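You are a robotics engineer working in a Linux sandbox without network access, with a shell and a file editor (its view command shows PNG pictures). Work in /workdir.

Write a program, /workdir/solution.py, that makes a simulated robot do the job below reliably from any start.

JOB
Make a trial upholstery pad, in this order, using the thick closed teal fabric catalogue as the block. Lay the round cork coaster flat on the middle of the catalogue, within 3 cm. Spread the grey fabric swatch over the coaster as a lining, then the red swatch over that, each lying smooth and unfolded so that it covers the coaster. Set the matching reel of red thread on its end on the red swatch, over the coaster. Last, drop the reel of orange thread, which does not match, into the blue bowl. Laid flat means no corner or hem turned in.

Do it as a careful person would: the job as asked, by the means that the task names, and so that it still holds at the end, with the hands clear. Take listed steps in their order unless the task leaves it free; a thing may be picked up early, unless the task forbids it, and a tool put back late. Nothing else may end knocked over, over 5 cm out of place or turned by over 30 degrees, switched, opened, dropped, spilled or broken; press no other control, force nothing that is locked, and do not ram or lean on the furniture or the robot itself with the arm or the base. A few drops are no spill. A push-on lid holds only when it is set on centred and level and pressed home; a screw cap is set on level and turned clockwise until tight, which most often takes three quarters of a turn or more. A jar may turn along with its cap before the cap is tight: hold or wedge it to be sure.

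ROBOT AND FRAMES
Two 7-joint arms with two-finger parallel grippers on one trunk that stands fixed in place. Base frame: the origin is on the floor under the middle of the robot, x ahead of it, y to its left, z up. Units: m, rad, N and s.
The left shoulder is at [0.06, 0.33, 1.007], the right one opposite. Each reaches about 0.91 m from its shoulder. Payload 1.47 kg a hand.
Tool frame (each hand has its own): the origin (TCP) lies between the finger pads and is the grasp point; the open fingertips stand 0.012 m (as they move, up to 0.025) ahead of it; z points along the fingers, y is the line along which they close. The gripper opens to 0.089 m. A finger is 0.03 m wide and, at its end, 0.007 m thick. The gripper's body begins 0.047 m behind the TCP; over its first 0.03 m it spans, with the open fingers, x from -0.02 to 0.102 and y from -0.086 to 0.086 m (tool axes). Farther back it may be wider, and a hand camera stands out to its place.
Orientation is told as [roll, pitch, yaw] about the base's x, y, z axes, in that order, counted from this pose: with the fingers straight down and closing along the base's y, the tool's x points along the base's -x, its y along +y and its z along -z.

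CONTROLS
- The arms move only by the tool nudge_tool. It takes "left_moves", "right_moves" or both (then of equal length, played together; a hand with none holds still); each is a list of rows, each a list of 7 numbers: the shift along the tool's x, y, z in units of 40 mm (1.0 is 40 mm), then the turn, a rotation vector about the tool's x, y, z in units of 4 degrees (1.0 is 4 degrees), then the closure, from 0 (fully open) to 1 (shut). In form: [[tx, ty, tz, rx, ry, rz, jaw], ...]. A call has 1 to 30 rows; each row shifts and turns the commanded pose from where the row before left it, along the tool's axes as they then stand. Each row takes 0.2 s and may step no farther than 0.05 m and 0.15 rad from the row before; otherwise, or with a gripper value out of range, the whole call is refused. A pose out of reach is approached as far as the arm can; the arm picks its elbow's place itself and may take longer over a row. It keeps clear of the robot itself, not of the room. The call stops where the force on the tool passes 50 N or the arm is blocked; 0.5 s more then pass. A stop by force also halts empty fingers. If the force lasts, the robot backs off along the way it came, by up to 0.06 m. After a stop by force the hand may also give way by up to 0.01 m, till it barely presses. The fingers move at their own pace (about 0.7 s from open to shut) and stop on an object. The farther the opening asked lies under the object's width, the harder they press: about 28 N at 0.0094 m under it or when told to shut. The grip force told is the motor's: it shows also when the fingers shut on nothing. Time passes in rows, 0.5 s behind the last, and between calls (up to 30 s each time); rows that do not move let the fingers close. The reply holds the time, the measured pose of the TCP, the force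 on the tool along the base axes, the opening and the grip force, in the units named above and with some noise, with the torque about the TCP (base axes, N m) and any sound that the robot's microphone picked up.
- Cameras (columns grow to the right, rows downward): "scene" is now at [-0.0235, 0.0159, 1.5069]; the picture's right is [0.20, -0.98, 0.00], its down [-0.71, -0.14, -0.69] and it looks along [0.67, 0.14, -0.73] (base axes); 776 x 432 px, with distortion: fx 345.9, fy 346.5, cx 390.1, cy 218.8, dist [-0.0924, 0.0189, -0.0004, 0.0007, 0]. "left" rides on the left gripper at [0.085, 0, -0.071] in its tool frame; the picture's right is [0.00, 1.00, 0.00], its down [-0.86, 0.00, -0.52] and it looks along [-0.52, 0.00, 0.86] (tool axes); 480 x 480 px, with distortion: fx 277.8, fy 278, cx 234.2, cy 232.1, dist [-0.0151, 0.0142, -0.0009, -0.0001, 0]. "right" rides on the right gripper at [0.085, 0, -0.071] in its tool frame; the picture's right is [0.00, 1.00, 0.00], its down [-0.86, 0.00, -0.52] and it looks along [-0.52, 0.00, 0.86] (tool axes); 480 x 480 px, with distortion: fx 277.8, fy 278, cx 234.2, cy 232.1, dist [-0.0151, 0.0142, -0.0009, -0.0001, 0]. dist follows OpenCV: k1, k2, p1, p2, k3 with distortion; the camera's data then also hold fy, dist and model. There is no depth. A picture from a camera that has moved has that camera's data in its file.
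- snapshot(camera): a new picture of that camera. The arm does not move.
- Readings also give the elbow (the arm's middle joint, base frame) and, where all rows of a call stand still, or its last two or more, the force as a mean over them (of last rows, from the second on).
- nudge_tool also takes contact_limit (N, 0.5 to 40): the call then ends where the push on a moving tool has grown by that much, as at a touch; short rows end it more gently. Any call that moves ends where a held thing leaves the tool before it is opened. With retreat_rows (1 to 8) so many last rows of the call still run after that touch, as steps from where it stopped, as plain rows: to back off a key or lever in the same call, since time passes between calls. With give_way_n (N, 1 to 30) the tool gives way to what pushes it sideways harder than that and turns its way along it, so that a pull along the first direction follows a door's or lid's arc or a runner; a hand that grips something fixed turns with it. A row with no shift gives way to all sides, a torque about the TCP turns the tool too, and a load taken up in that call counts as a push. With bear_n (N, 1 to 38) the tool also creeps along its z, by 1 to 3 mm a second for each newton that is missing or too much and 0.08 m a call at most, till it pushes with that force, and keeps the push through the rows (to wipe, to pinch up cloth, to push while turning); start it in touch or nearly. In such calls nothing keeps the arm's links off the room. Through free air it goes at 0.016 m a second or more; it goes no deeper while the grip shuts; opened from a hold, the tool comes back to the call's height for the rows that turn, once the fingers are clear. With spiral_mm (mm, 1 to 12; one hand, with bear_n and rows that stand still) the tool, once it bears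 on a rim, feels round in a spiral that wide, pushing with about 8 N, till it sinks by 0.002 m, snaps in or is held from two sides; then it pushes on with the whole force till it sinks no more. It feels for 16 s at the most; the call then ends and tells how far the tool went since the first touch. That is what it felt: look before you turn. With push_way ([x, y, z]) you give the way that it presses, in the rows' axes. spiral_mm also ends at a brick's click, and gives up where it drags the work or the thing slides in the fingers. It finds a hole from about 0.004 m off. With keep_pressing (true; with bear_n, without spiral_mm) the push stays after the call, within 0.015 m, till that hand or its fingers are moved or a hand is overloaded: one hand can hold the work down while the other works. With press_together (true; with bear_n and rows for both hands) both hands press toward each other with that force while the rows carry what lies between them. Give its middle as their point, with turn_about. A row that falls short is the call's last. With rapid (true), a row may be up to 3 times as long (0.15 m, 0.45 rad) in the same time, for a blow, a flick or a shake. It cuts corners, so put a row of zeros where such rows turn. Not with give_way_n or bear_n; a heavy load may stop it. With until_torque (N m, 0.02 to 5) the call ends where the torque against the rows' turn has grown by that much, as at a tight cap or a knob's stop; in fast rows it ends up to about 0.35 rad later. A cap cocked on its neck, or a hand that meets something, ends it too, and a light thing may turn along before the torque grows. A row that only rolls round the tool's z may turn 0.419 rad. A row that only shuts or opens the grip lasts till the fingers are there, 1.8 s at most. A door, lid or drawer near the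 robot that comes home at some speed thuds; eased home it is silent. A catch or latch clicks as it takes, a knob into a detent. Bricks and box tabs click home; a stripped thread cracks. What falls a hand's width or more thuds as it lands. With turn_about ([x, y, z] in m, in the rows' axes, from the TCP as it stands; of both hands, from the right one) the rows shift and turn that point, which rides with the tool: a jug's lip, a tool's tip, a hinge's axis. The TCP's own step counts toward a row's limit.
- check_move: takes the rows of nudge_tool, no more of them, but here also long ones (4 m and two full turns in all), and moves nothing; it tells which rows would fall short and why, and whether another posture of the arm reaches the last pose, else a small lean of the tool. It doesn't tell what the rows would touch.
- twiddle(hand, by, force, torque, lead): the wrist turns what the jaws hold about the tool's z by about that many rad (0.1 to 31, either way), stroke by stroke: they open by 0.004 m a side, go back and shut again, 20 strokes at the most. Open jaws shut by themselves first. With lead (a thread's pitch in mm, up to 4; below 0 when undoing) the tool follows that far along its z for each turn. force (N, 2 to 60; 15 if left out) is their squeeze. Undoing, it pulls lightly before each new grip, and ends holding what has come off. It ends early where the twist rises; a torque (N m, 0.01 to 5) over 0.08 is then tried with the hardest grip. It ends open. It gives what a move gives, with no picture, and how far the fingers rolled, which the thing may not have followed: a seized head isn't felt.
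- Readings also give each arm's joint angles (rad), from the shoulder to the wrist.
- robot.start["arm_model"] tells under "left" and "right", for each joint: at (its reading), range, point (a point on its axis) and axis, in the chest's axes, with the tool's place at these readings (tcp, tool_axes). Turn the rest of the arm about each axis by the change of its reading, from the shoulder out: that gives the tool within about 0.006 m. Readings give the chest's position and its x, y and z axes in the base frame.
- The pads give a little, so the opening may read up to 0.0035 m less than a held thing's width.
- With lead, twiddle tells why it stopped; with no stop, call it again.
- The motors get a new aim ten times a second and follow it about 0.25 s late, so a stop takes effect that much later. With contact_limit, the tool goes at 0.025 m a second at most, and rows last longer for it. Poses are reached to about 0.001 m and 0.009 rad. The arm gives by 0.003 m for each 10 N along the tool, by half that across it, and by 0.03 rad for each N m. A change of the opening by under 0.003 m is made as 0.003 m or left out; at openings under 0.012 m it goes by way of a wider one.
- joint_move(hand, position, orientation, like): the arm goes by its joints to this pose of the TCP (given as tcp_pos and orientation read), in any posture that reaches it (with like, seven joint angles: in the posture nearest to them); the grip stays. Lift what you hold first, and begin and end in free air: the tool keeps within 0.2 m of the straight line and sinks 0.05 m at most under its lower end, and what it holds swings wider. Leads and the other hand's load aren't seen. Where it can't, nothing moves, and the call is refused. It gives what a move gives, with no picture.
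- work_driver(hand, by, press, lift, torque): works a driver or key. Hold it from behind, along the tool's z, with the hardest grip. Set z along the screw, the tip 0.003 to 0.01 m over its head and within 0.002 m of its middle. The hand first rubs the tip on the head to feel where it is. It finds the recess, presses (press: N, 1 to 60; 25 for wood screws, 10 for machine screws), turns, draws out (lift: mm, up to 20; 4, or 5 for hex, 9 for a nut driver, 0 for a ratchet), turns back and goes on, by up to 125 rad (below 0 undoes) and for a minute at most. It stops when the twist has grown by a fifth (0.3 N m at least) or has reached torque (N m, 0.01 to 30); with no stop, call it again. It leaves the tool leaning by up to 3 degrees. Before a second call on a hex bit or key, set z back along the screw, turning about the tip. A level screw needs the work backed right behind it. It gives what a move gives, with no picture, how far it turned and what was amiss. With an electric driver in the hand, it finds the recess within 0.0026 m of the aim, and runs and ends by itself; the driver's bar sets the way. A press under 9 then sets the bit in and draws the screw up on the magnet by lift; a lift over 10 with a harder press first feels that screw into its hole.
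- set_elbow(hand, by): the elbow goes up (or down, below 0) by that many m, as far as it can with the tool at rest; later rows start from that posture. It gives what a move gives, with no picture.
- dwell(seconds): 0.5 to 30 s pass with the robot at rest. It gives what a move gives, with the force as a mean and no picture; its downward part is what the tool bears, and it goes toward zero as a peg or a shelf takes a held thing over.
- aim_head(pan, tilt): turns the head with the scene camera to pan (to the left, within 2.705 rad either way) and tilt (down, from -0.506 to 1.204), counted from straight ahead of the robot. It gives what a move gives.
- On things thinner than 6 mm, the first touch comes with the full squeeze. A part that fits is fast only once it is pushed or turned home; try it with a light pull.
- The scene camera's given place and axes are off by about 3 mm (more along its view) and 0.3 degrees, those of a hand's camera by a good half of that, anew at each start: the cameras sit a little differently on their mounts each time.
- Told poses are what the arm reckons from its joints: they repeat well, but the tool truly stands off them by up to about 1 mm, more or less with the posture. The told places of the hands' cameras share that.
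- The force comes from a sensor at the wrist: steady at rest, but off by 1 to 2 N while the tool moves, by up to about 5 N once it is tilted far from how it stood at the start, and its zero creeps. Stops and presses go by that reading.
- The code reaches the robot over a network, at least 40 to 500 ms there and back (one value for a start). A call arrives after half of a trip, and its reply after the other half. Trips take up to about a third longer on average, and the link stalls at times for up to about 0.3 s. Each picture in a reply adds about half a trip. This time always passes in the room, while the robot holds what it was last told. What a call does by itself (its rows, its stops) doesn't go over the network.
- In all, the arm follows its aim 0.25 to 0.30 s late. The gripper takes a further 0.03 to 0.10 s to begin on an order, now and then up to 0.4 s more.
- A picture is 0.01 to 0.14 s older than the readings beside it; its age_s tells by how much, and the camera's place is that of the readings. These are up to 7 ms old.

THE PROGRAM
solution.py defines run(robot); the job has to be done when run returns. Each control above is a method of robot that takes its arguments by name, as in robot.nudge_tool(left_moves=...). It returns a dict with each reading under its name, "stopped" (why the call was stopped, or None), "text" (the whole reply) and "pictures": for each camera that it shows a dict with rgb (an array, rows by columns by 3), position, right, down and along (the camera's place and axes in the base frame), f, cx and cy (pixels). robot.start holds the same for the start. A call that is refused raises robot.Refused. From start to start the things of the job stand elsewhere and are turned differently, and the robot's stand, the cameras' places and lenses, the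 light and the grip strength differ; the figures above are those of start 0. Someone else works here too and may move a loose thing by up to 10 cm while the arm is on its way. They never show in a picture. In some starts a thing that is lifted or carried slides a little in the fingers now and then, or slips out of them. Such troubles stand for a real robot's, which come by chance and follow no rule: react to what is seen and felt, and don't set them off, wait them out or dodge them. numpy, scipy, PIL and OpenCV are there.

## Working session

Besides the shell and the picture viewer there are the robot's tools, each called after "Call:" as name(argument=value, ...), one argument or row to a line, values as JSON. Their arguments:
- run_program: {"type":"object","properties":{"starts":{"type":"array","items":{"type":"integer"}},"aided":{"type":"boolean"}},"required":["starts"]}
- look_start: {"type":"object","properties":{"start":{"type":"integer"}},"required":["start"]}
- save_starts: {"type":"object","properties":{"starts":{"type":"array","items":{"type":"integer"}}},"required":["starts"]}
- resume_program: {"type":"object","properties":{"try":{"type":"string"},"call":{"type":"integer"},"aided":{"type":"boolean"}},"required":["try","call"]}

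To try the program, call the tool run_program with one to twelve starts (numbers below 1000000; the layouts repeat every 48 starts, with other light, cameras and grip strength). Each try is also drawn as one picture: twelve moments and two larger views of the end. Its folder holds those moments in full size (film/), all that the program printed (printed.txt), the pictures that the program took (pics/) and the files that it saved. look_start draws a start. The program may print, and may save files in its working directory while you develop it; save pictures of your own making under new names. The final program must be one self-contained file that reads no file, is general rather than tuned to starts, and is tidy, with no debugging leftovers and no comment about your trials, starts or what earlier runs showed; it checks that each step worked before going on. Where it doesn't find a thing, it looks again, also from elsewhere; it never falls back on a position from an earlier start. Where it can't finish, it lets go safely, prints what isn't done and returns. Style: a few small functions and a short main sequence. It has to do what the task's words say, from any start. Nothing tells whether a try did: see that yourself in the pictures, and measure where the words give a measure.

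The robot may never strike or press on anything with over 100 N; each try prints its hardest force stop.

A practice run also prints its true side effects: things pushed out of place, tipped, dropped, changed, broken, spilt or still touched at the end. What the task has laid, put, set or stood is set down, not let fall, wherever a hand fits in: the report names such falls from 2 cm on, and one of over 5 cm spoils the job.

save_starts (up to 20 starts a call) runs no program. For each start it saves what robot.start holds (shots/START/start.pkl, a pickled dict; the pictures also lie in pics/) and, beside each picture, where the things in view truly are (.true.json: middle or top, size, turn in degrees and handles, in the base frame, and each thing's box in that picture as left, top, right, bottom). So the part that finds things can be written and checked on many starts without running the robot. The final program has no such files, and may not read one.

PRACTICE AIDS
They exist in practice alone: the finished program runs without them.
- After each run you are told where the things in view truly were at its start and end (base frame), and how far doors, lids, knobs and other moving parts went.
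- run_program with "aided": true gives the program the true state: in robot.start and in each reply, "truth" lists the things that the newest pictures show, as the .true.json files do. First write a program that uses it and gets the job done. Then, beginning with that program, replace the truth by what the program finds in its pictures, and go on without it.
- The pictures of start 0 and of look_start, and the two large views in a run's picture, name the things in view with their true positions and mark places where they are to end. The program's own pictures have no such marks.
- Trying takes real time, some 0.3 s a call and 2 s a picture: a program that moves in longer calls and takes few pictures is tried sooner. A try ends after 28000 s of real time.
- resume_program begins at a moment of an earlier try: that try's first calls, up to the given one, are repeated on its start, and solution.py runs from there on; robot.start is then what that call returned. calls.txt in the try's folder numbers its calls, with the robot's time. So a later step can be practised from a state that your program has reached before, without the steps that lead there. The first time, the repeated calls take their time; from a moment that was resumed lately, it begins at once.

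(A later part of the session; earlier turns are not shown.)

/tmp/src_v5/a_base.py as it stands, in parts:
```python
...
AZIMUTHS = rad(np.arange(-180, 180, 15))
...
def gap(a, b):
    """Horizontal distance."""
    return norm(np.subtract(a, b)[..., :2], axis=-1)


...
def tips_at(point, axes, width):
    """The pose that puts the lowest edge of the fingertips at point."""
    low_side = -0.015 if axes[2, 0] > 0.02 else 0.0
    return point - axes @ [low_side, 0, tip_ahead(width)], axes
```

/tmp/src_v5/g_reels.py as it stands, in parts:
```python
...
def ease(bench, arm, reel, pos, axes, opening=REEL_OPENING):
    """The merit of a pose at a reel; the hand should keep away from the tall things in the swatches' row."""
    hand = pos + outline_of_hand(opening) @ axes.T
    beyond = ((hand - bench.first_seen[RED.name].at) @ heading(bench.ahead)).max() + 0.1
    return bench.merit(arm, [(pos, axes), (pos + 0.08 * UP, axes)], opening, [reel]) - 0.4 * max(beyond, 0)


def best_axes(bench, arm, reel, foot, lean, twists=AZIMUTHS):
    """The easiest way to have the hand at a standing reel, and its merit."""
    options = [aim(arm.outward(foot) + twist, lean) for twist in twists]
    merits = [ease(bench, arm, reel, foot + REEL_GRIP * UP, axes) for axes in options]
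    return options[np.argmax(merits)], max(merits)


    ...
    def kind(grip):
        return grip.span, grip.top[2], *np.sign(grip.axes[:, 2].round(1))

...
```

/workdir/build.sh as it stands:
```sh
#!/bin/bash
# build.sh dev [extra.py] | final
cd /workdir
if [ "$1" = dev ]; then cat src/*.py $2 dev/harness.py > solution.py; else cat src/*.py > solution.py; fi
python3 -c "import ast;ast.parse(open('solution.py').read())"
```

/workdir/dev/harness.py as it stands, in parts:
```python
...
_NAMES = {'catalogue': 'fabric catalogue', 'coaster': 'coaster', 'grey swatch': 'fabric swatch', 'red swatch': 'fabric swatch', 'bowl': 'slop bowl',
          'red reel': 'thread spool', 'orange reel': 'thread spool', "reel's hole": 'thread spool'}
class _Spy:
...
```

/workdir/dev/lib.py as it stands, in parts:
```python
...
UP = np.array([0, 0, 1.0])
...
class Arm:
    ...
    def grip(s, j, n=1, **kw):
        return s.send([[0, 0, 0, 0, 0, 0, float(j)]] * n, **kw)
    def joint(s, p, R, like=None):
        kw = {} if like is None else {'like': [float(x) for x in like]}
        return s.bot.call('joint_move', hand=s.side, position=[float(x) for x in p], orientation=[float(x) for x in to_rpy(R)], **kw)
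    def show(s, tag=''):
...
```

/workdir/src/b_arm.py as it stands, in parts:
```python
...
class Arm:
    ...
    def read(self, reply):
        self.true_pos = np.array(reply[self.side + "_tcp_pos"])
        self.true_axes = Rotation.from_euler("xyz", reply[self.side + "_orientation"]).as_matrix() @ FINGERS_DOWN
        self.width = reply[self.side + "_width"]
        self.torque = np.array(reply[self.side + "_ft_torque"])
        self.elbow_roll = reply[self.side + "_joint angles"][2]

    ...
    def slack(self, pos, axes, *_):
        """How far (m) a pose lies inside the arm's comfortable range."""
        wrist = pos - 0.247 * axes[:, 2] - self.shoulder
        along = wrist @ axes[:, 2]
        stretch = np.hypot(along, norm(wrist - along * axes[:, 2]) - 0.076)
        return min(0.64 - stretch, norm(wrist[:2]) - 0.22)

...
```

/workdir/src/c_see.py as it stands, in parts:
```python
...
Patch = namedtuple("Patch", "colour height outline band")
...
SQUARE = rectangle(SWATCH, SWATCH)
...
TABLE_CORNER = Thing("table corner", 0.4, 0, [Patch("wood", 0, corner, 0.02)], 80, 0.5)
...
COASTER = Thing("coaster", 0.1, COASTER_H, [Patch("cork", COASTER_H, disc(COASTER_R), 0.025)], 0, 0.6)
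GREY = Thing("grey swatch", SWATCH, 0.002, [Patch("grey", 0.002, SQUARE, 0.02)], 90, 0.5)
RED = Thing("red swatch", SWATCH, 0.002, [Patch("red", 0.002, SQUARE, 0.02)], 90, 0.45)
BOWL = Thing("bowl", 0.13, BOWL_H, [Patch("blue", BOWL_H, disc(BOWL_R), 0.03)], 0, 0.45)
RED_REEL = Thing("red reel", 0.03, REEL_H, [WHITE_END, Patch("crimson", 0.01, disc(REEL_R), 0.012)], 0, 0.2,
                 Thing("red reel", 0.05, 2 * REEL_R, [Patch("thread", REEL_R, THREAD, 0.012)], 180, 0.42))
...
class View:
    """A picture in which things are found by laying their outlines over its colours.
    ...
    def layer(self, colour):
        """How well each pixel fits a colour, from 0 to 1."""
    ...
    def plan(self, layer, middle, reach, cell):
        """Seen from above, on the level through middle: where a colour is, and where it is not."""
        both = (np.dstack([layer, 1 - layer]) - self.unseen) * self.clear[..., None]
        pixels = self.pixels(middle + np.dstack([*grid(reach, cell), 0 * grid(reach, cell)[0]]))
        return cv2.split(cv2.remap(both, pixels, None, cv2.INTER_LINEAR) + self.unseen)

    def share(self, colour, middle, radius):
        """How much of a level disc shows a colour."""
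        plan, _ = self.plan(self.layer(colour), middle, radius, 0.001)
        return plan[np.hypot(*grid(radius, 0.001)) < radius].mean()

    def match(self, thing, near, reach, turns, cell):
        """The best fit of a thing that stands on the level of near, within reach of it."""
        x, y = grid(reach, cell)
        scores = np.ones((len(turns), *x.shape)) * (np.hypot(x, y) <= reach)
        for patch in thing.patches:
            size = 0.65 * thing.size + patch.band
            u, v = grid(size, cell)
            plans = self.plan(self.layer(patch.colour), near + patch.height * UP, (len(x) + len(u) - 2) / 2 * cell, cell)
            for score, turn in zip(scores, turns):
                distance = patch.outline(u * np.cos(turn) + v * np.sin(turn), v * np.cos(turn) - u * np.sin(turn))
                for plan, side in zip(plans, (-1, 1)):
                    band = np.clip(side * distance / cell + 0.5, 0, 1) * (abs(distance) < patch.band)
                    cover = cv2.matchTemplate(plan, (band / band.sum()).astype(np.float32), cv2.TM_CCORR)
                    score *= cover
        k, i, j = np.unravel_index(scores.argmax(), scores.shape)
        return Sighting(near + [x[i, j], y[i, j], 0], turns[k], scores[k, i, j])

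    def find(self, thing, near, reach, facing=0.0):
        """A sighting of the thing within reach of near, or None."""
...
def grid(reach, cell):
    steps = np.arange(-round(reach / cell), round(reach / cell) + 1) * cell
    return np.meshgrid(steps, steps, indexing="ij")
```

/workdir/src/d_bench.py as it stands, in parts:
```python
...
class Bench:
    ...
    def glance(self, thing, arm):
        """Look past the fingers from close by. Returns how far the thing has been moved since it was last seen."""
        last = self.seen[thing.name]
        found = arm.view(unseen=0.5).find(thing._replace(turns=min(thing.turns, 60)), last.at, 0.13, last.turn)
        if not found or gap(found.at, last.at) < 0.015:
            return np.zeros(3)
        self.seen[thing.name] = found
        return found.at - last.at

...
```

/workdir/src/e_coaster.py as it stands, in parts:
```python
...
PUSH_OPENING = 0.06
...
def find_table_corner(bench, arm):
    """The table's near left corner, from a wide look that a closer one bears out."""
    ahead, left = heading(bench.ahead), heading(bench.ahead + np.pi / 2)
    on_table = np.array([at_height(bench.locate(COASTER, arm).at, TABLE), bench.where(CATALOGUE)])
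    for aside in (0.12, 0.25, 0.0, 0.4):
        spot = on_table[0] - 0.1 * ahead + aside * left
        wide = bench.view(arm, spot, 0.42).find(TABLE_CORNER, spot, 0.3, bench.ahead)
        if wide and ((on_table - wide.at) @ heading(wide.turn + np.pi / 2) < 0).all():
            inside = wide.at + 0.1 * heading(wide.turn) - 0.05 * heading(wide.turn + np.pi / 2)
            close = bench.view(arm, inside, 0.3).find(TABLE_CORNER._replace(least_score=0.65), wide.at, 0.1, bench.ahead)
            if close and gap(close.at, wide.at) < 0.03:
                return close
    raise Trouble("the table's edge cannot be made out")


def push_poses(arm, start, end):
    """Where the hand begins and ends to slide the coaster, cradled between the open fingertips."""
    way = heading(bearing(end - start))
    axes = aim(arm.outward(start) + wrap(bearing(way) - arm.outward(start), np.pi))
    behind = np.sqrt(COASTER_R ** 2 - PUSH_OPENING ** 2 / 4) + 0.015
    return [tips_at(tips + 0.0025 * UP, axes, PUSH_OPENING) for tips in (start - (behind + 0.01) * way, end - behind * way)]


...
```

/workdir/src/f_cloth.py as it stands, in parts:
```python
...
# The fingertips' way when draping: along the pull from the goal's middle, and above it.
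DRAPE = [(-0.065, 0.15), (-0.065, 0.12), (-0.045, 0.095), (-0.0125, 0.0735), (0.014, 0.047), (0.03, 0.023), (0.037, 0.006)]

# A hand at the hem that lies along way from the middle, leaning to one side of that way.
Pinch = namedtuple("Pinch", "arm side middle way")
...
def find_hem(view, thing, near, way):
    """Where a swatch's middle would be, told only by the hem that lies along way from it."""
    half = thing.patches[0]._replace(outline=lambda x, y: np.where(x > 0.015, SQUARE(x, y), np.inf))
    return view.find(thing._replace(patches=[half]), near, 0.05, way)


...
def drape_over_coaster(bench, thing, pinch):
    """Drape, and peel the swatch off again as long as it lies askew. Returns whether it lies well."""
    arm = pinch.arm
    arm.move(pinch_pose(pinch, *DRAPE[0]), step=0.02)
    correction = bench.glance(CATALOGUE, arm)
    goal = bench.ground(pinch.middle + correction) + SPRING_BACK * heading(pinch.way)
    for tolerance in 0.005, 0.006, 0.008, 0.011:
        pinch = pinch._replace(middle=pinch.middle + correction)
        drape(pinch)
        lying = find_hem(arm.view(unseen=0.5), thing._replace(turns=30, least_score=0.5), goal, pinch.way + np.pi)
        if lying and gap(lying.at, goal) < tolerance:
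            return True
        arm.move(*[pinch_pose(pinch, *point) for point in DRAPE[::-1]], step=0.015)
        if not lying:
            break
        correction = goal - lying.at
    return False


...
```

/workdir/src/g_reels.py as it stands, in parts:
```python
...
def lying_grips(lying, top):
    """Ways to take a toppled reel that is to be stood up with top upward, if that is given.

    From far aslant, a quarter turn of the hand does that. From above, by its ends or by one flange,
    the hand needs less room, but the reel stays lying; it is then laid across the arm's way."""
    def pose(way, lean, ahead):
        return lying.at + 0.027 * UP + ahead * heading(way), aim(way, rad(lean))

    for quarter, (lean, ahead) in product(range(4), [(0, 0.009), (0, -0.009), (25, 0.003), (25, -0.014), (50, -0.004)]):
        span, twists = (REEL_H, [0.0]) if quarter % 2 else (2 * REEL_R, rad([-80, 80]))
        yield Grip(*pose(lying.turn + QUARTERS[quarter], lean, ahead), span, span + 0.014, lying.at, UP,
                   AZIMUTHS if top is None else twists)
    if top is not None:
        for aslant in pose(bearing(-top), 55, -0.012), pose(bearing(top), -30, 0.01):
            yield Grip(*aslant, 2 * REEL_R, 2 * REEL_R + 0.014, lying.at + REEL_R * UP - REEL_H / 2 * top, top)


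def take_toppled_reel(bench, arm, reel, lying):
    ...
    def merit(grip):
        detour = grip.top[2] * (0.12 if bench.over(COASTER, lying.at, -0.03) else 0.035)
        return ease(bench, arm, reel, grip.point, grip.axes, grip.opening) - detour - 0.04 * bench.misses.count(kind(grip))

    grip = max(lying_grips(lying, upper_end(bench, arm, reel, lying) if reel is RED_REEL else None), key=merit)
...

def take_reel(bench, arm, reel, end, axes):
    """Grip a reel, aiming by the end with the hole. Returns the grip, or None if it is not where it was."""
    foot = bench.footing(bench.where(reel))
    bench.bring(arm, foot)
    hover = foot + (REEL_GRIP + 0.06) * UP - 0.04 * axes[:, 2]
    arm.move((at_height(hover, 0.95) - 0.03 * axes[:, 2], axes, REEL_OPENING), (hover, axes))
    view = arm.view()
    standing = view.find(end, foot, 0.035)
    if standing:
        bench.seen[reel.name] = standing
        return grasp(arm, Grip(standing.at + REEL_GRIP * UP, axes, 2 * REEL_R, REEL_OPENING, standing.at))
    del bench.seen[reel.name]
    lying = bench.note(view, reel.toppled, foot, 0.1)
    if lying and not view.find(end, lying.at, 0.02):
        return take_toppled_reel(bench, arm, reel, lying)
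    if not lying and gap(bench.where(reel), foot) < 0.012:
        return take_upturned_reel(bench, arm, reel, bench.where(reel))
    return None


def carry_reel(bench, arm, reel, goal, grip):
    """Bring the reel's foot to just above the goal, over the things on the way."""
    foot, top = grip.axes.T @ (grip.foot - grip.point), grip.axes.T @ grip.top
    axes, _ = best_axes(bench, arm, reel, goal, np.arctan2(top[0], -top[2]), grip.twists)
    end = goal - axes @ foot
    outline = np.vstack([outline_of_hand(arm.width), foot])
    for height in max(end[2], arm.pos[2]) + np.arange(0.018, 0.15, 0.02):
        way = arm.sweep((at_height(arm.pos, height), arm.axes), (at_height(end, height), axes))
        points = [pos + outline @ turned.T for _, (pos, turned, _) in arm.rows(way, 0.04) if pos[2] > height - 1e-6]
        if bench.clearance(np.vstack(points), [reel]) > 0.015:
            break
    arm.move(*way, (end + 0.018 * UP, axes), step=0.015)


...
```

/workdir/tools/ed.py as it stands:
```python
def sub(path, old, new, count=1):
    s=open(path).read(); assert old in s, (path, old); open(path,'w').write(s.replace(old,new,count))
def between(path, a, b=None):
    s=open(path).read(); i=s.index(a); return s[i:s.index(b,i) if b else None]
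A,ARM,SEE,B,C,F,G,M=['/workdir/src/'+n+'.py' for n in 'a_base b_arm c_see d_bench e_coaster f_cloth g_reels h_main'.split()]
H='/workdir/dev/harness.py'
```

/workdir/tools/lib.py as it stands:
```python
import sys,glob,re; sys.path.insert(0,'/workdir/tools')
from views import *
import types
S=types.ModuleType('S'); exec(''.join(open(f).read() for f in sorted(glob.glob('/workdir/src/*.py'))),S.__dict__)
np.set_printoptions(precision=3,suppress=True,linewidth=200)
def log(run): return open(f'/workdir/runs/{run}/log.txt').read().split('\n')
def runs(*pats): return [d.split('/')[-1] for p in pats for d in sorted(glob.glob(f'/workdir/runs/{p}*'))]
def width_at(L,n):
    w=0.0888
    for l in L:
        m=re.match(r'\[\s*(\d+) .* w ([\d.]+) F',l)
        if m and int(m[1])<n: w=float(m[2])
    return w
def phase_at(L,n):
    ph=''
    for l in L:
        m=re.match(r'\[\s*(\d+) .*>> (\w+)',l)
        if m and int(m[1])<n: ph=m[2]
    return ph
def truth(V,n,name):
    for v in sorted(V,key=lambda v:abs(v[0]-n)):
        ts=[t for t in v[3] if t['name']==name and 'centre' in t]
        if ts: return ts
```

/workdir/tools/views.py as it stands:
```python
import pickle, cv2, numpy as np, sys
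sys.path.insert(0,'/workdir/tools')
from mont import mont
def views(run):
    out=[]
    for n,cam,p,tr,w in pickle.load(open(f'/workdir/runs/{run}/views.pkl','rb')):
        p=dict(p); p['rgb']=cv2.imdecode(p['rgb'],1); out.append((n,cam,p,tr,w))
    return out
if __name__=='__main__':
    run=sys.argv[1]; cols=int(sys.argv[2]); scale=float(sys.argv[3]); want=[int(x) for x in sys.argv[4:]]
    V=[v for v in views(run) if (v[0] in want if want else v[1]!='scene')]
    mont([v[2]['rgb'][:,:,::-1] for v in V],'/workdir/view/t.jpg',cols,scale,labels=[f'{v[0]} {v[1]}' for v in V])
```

```bash
cd /workdir && python3 - <<'P'
import sys; sys.path.insert(0,'tools')
from ed import *
sub(SEE,'[Patch("grey", 0.002, SQUARE, 0.02)], 90, 0.5)','[Patch("grey", 0.002, SQUARE, 0.02)], 90, 0.7)')
sub(B,'''        found = arm.view(unseen=0.5).find(thing._replace(turns=min(thing.turns, 60)), last.at, 0.13, last.turn)
''','''        half_hidden = thing._replace(turns=min(thing.turns, 60), least_score=min(thing.least_score, 0.5))
        found = arm.view(unseen=0.5).find(half_hidden, last.at, 0.13, last.turn)
''')
sub(F,'return view.find(thing._replace(patches=[half]), near, 0.05, way)','return view.find(thing._replace(patches=[half], least_score=0.5), near, 0.05, way)')
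sub(F,'thing._replace(turns=30, least_score=0.5), goal','thing._replace(turns=30), goal')
P
cat > /tmp/h1.py <<'P'
import sys; sys.path.insert(0,'/workdir/tools')
from lib import *
out={}
for run in runs('038','039','040','041','043'):
    try: V=views(run); L=log(run)
    except Exception: continue
    for n,cam,p,tr,w in V:
        if cam=='scene' or phase_at(L,n)!='take_reel': continue
        l=[x for x in L if x.startswith(f'[{n:3d}') and 'SEE' in x][0]
        reel=S.RED_REEL if 'red reel' in l else S.ORANGE_REEL
        ts=[t for t in tr if t['name']=='thread spool' and t['tilt'] in (0,180) and S.gap(t['centre'],p['position'])<0.2]
        if not ts: continue
        c=np.array(min(ts,key=lambda t:S.gap(t['centre'],p['position']))['centre']); foot=c-0.0215*S.UP
        view=S.View(p,w); f=view.find(reel._replace(least_score=0),foot,0.02)
        out.setdefault(reel.name,[]).append((round(float(f.score),2),round(float(view.share(reel.toppled.patches[0].colour,foot+0.02*S.UP,0.025)),2),run[-3:],ts[0]['tilt']))
for k,v in out.items(): print(k,sorted(v))
P
python3 /tmp/h1.py
```

```text
red reel [(-0.0, 0.0, '100', 0), (0.0, 0.0, '101', 0), (0.0, 0.0, '102', 0), (-0.0, 0.0, '103', 0), (0.0, 0.0, '104', 0), (0.0, 0.0, '105', 0), (0.0, 0.0, '105', 0), (0.0, 0.0, '106', 0), (0.0, 0.0, '106', 0), (0.0, 0.0, '107', 0), (-0.0, 0.0, '108', 0), (-0.0, 0.0, '109', 0), (-0.0, 0.0, '110', 0), (0.0, 0.0, '111', 0), (0.0, 0.0, '111', 0), (-0.0, 0.0, '112', 0), (0.0, 0.0, '113', 0), (-0.0, 0.0, '114', 0), (0.0, 0.0, '115', 0), (-0.0, 0.0, '116', 0), (0.0, 0.0, '117', 0), (0.0, 0.0, '117', 0), (0.0, 0.0, '118', 0), (0.0, 0.0, '119', 0), (0.0, 0.0, '121', 0), (0.0, 0.0, 't22', 180), (-0.0, 0.0, 't22', 180), (-0.0, 0.0, 't22', 180), (-0.0, 0.0, 't22', 180), (0.0, 0.0, 't22', 180), (-0.0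, 0.0, 't22', 180), (-0.0, 0.0, 't22', 180), (-0.0, 0.0, 't22', 180), (-0.0, 0.0, 't22', 180), (-0.0, 0.0, 't22', 180), (-0.0, 0.0, 't22', 180), (0.0, 0.0, 't22', 180), (-0.0, 0.0, 't22', 180), (-0.0, 0.0, 't22', 180), (0.0, 0.0, 't22', 180), (-0.0, 0.0, 't22', 180), (0.0, 0.0, 't22', 180), (0.01, 0.0, '106', 0), (0.02, 0.0, '120', 0), (0.05, 0.0, 't22', 180), (0.05, 0.0, 't22', 180), (0.05, 0.0, 't22', 180), (0.05, 0.0, 't22', 180), (0.06, 0.0, 't22', 180), (0.06, 0.0, 't22', 180), (0.06, 0.0, 't22', 180), (0.06, 0.0, 't22', 180), (0.06, 0.0, 't22', 180), (0.06, 0.0, 't22', 180), (0.06, 0.0, 't22', 180), (0.06, 0.0, 't22', 180), (0.06, 0.0, 't22', 180), (0.06, 0.0, 't22', 180), (0.06, 0.0, 't22', 180), (0.06, 0.0, 't22', 180), (0.18, 0.0, '105', 0), (0.21, 0.01, '111', 0), (0.21, 0.03, '117', 0)]
orange reel [(0.0, 0.0, '100', 0), (0.0, 0.0, '101', 0), (0.0, 0.0, '102', 0), (0.0, 0.0, '103', 0), (0.0, 0.0, '104', 0), (0.0, 0.0, '106', 0), (0.0, 0.0, '108', 0), (0.0, 0.0, '109', 0), (0.0, 0.0, '110', 0), (0.0, 0.0, '111', 0), (0.0, 0.0, '113', 0), (0.0, 0.0, '118', 0), (0.0, 0.0, '119', 0), (0.0, 0.0, 't22', 0), (0.0, 0.0, 't22', 180), (0.0, 0.0, 't22', 180), (0.0, 0.0, 't22', 180), (0.0, 0.0, 't22', 180), (0.0, 0.0, 't22', 180), (0.0, 0.0, 't22', 180), (0.0, 0.0, 't22', 180), (0.0, 0.0, 't22', 180), (0.0, 0.0, 't22', 180), (0.0, 0.0, 't22', 180), (0.0, 0.0, 't22', 180), (0.0, 0.0, 't22', 180), (0.0, 0.0, 't22', 180), (0.0, 0.0, 't22', 180), (0.0, 0.0, 't22', 180), (0.01, 0.0, '107', 0), (0.01, 0.0, '111', 0), (0.01, 0.0, '114', 0), (0.01, 0.0, '115', 0), (0.02, 0.0, '112', 0), (0.02, 0.01, '105', 0), (0.02, 0.01, '116', 0), (0.03, 0.01, '101', 0), (0.03, 0.01, '117', 0), (0.04, 0.01, '101', 0), (0.04, 0.01, '106', 0), (0.04, 0.01, '121', 0), (0.06, 0.02, '120', 0), (0.11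, 0.03, '101', 0), (0.5, 0.17, '105', 0)]
```

```bash
cd /workdir && cat src/*.py > /tmp/all.py; awk 'length>118{print FILENAME": "FNR": "length}' src/*.py; python3 -m pyflakes /tmp/all.py 2>&1 | head; python3 - <<'P'
import re,ast
s=open('/tmp/all.py').read(); t=ast.parse(s)
names=set()
for n in ast.walk(t):
    if isinstance(n,(ast.FunctionDef,ast.ClassDef)): names.add(n.name)
    if isinstance(n,ast.Name) and isinstance(n.ctx,ast.Store): names.add(n.id)
    if isinstance(n,ast.Attribute) and isinstance(n.ctx,ast.Store): names.add(n.attr)
print([n for n in names if len(re.findall(r'\b'+n+r'\b',s))<2])
print([k for k in re.findall(r'^    "(\w+)": \[',s,re.M) if s.count('"'+k+'"')<2])
print(sorted(((n.end_lineno-n.lineno+1,n.name) for n in ast.walk(t) if isinstance(n,ast.FunctionDef)),reverse=True)[:10], sum(isinstance(n,ast.FunctionDef) for n in ast.walk(t)))
P
```

```text
src/c_see.py: 135: 121
src/e_coaster.py: 18: 121
src/e_coaster.py: 29: 124
src/f_cloth.py: 11: 123
src/f_cloth.py: 34: 119
src/f_cloth.py: 138: 120
src/g_reels.py: 72: 120
src/g_reels.py: 88: 123
python3.13: No module named pyflakes
['run']
[]
[(28, 'spread'), (19, 'lay_coaster'), (19, 'choose_jutting_pinch'), (18, 'take_reel'), (18, 'choose_pinches'), (17, 'stand_reel'), (17, 'slide_towards_edge'), (17, 'move'), (17, 'drape_over_coaster'), (16, 'match')] 113
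```

```bash
cd /workdir && python3 - <<'P'
import sys; sys.path.insert(0,'tools')
from ed import *
sub(G,'''    axes, _ = best_axes(bench, arm, reel, goal, np.arctan2(top[0], -top[2]), grip.twists)
    end = goal - axes @ foot
''','''    for twists in grip.twists, AZIMUTHS:
        axes, _ = best_axes(bench, arm, reel, goal, np.arctan2(top[0], -top[2]), twists)
        end = goal - axes @ foot
        if arm.slack(end, axes) > 0:
            break
''')
sub(SEE,'''            plans = self.plan(self.layer(patch.colour), near + patch.height * UP, (len(x) + len(u) - 2) / 2 * cell, cell)
''','''            plans = self.plan(self.layer(patch.colour), near + patch.height * UP, x.max() + u.max(), cell)
''')
sub(SEE,'''        pixels = self.pixels(middle + np.dstack([*grid(reach, cell), 0 * grid(reach, cell)[0]]))
''','''        x, y = grid(reach, cell)
        pixels = self.pixels(middle + np.dstack([x, y, 0 * x]))
''')
sub(C,'''            close = bench.view(arm, inside, 0.3).find(TABLE_CORNER._replace(least_score=0.65), wide.at, 0.1, bench.ahead)
            if close and gap(close.at, wide.at) < 0.03:
''','''            close = bench.view(arm, inside, 0.3).find(TABLE_CORNER, wide.at, 0.1, bench.ahead)
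            if close and close.score > 0.65 and gap(close.at, wide.at) < 0.03:
''')
sub(C,'''    return [tips_at(tips + 0.0025 * UP, axes, PUSH_OPENING) for tips in (start - (behind + 0.01) * way, end - behind * way)]
''','''    return [tips_at(place - behind * way + 0.0025 * UP, axes, PUSH_OPENING) for place in (start - 0.01 * way, end)]
''')
sub(F,'''DRAPE = [(-0.065, 0.15), (-0.065, 0.12), (-0.045, 0.095), (-0.0125, 0.0735), (0.014, 0.047), (0.03, 0.023), (0.037, 0.006)]
''','''DRAPE = [(-0.065, 0.15), (-0.065, 0.12), (-0.045, 0.095), (-0.0125, 0.0735),
         (0.014, 0.047), (0.03, 0.023), (0.037, 0.006)]
''')
sub(G,'''    for quarter, (lean, ahead) in product(range(4), [(0, 0.009), (0, -0.009), (25, 0.003), (25, -0.014), (50, -0.004)]):
''','''    from_above = [(0, 0.009), (0, -0.009), (25, 0.003), (25, -0.014), (50, -0.004)]
    for quarter, (lean, ahead) in product(range(4), from_above):
''')
sub(G,'''        return ease(bench, arm, reel, grip.point, grip.axes, grip.opening) - detour - 0.04 * bench.misses.count(kind(grip))
''','''        missed = 0.04 * bench.misses.count(kind(grip))
        return ease(bench, arm, reel, grip.point, grip.axes, grip.opening) - detour - missed
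''')
P
awk 'length>120{print FILENAME": "FNR": "length}' src/*.py; ./build.sh dev; python3 - <<'P'
import sys; sys.path.insert(0,'/workdir/tools')
from lib import *
v=views('043_start117')[1]; view=S.View(v[2],v[4])
for th in S.CATALOGUE,S.COASTER,S.RED_END: print(view.find(th._replace(least_score=0),np.array([0.53,-0.02,0.75]),0.13))
P
grep -m2 "^\[  8.*SEE" runs/043_start117/log.txt
```

```text
Sighting(at=array([ 0.532, -0.018,  0.75 ]), turn=np.float64(1.0995574287564276), score=np.float64(0.9108374789690927))
Sighting(at=array([ 0.552, -0.12 ,  0.75 ]), turn=np.float64(0.0), score=np.float64(0.01927087465130861))
Sighting(at=array([0.554, 0.031, 0.75 ]), turn=np.float64(0.0), score=np.float64(0.26437631732029354))
[  8   18.6] SEE catalogue 0.91 ok [ 0.532 -0.018  0.75 ] 63 err [-0.  0.] centre=[0.532, -0.018, 0.764] tilt=0
[  8   18.6] SEE catalogue 0.91 ok [ 0.532 -0.018  0.75 ] 63 err [-0.  0.] centre=[0.532, -0.018, 0.764] tilt=0
```

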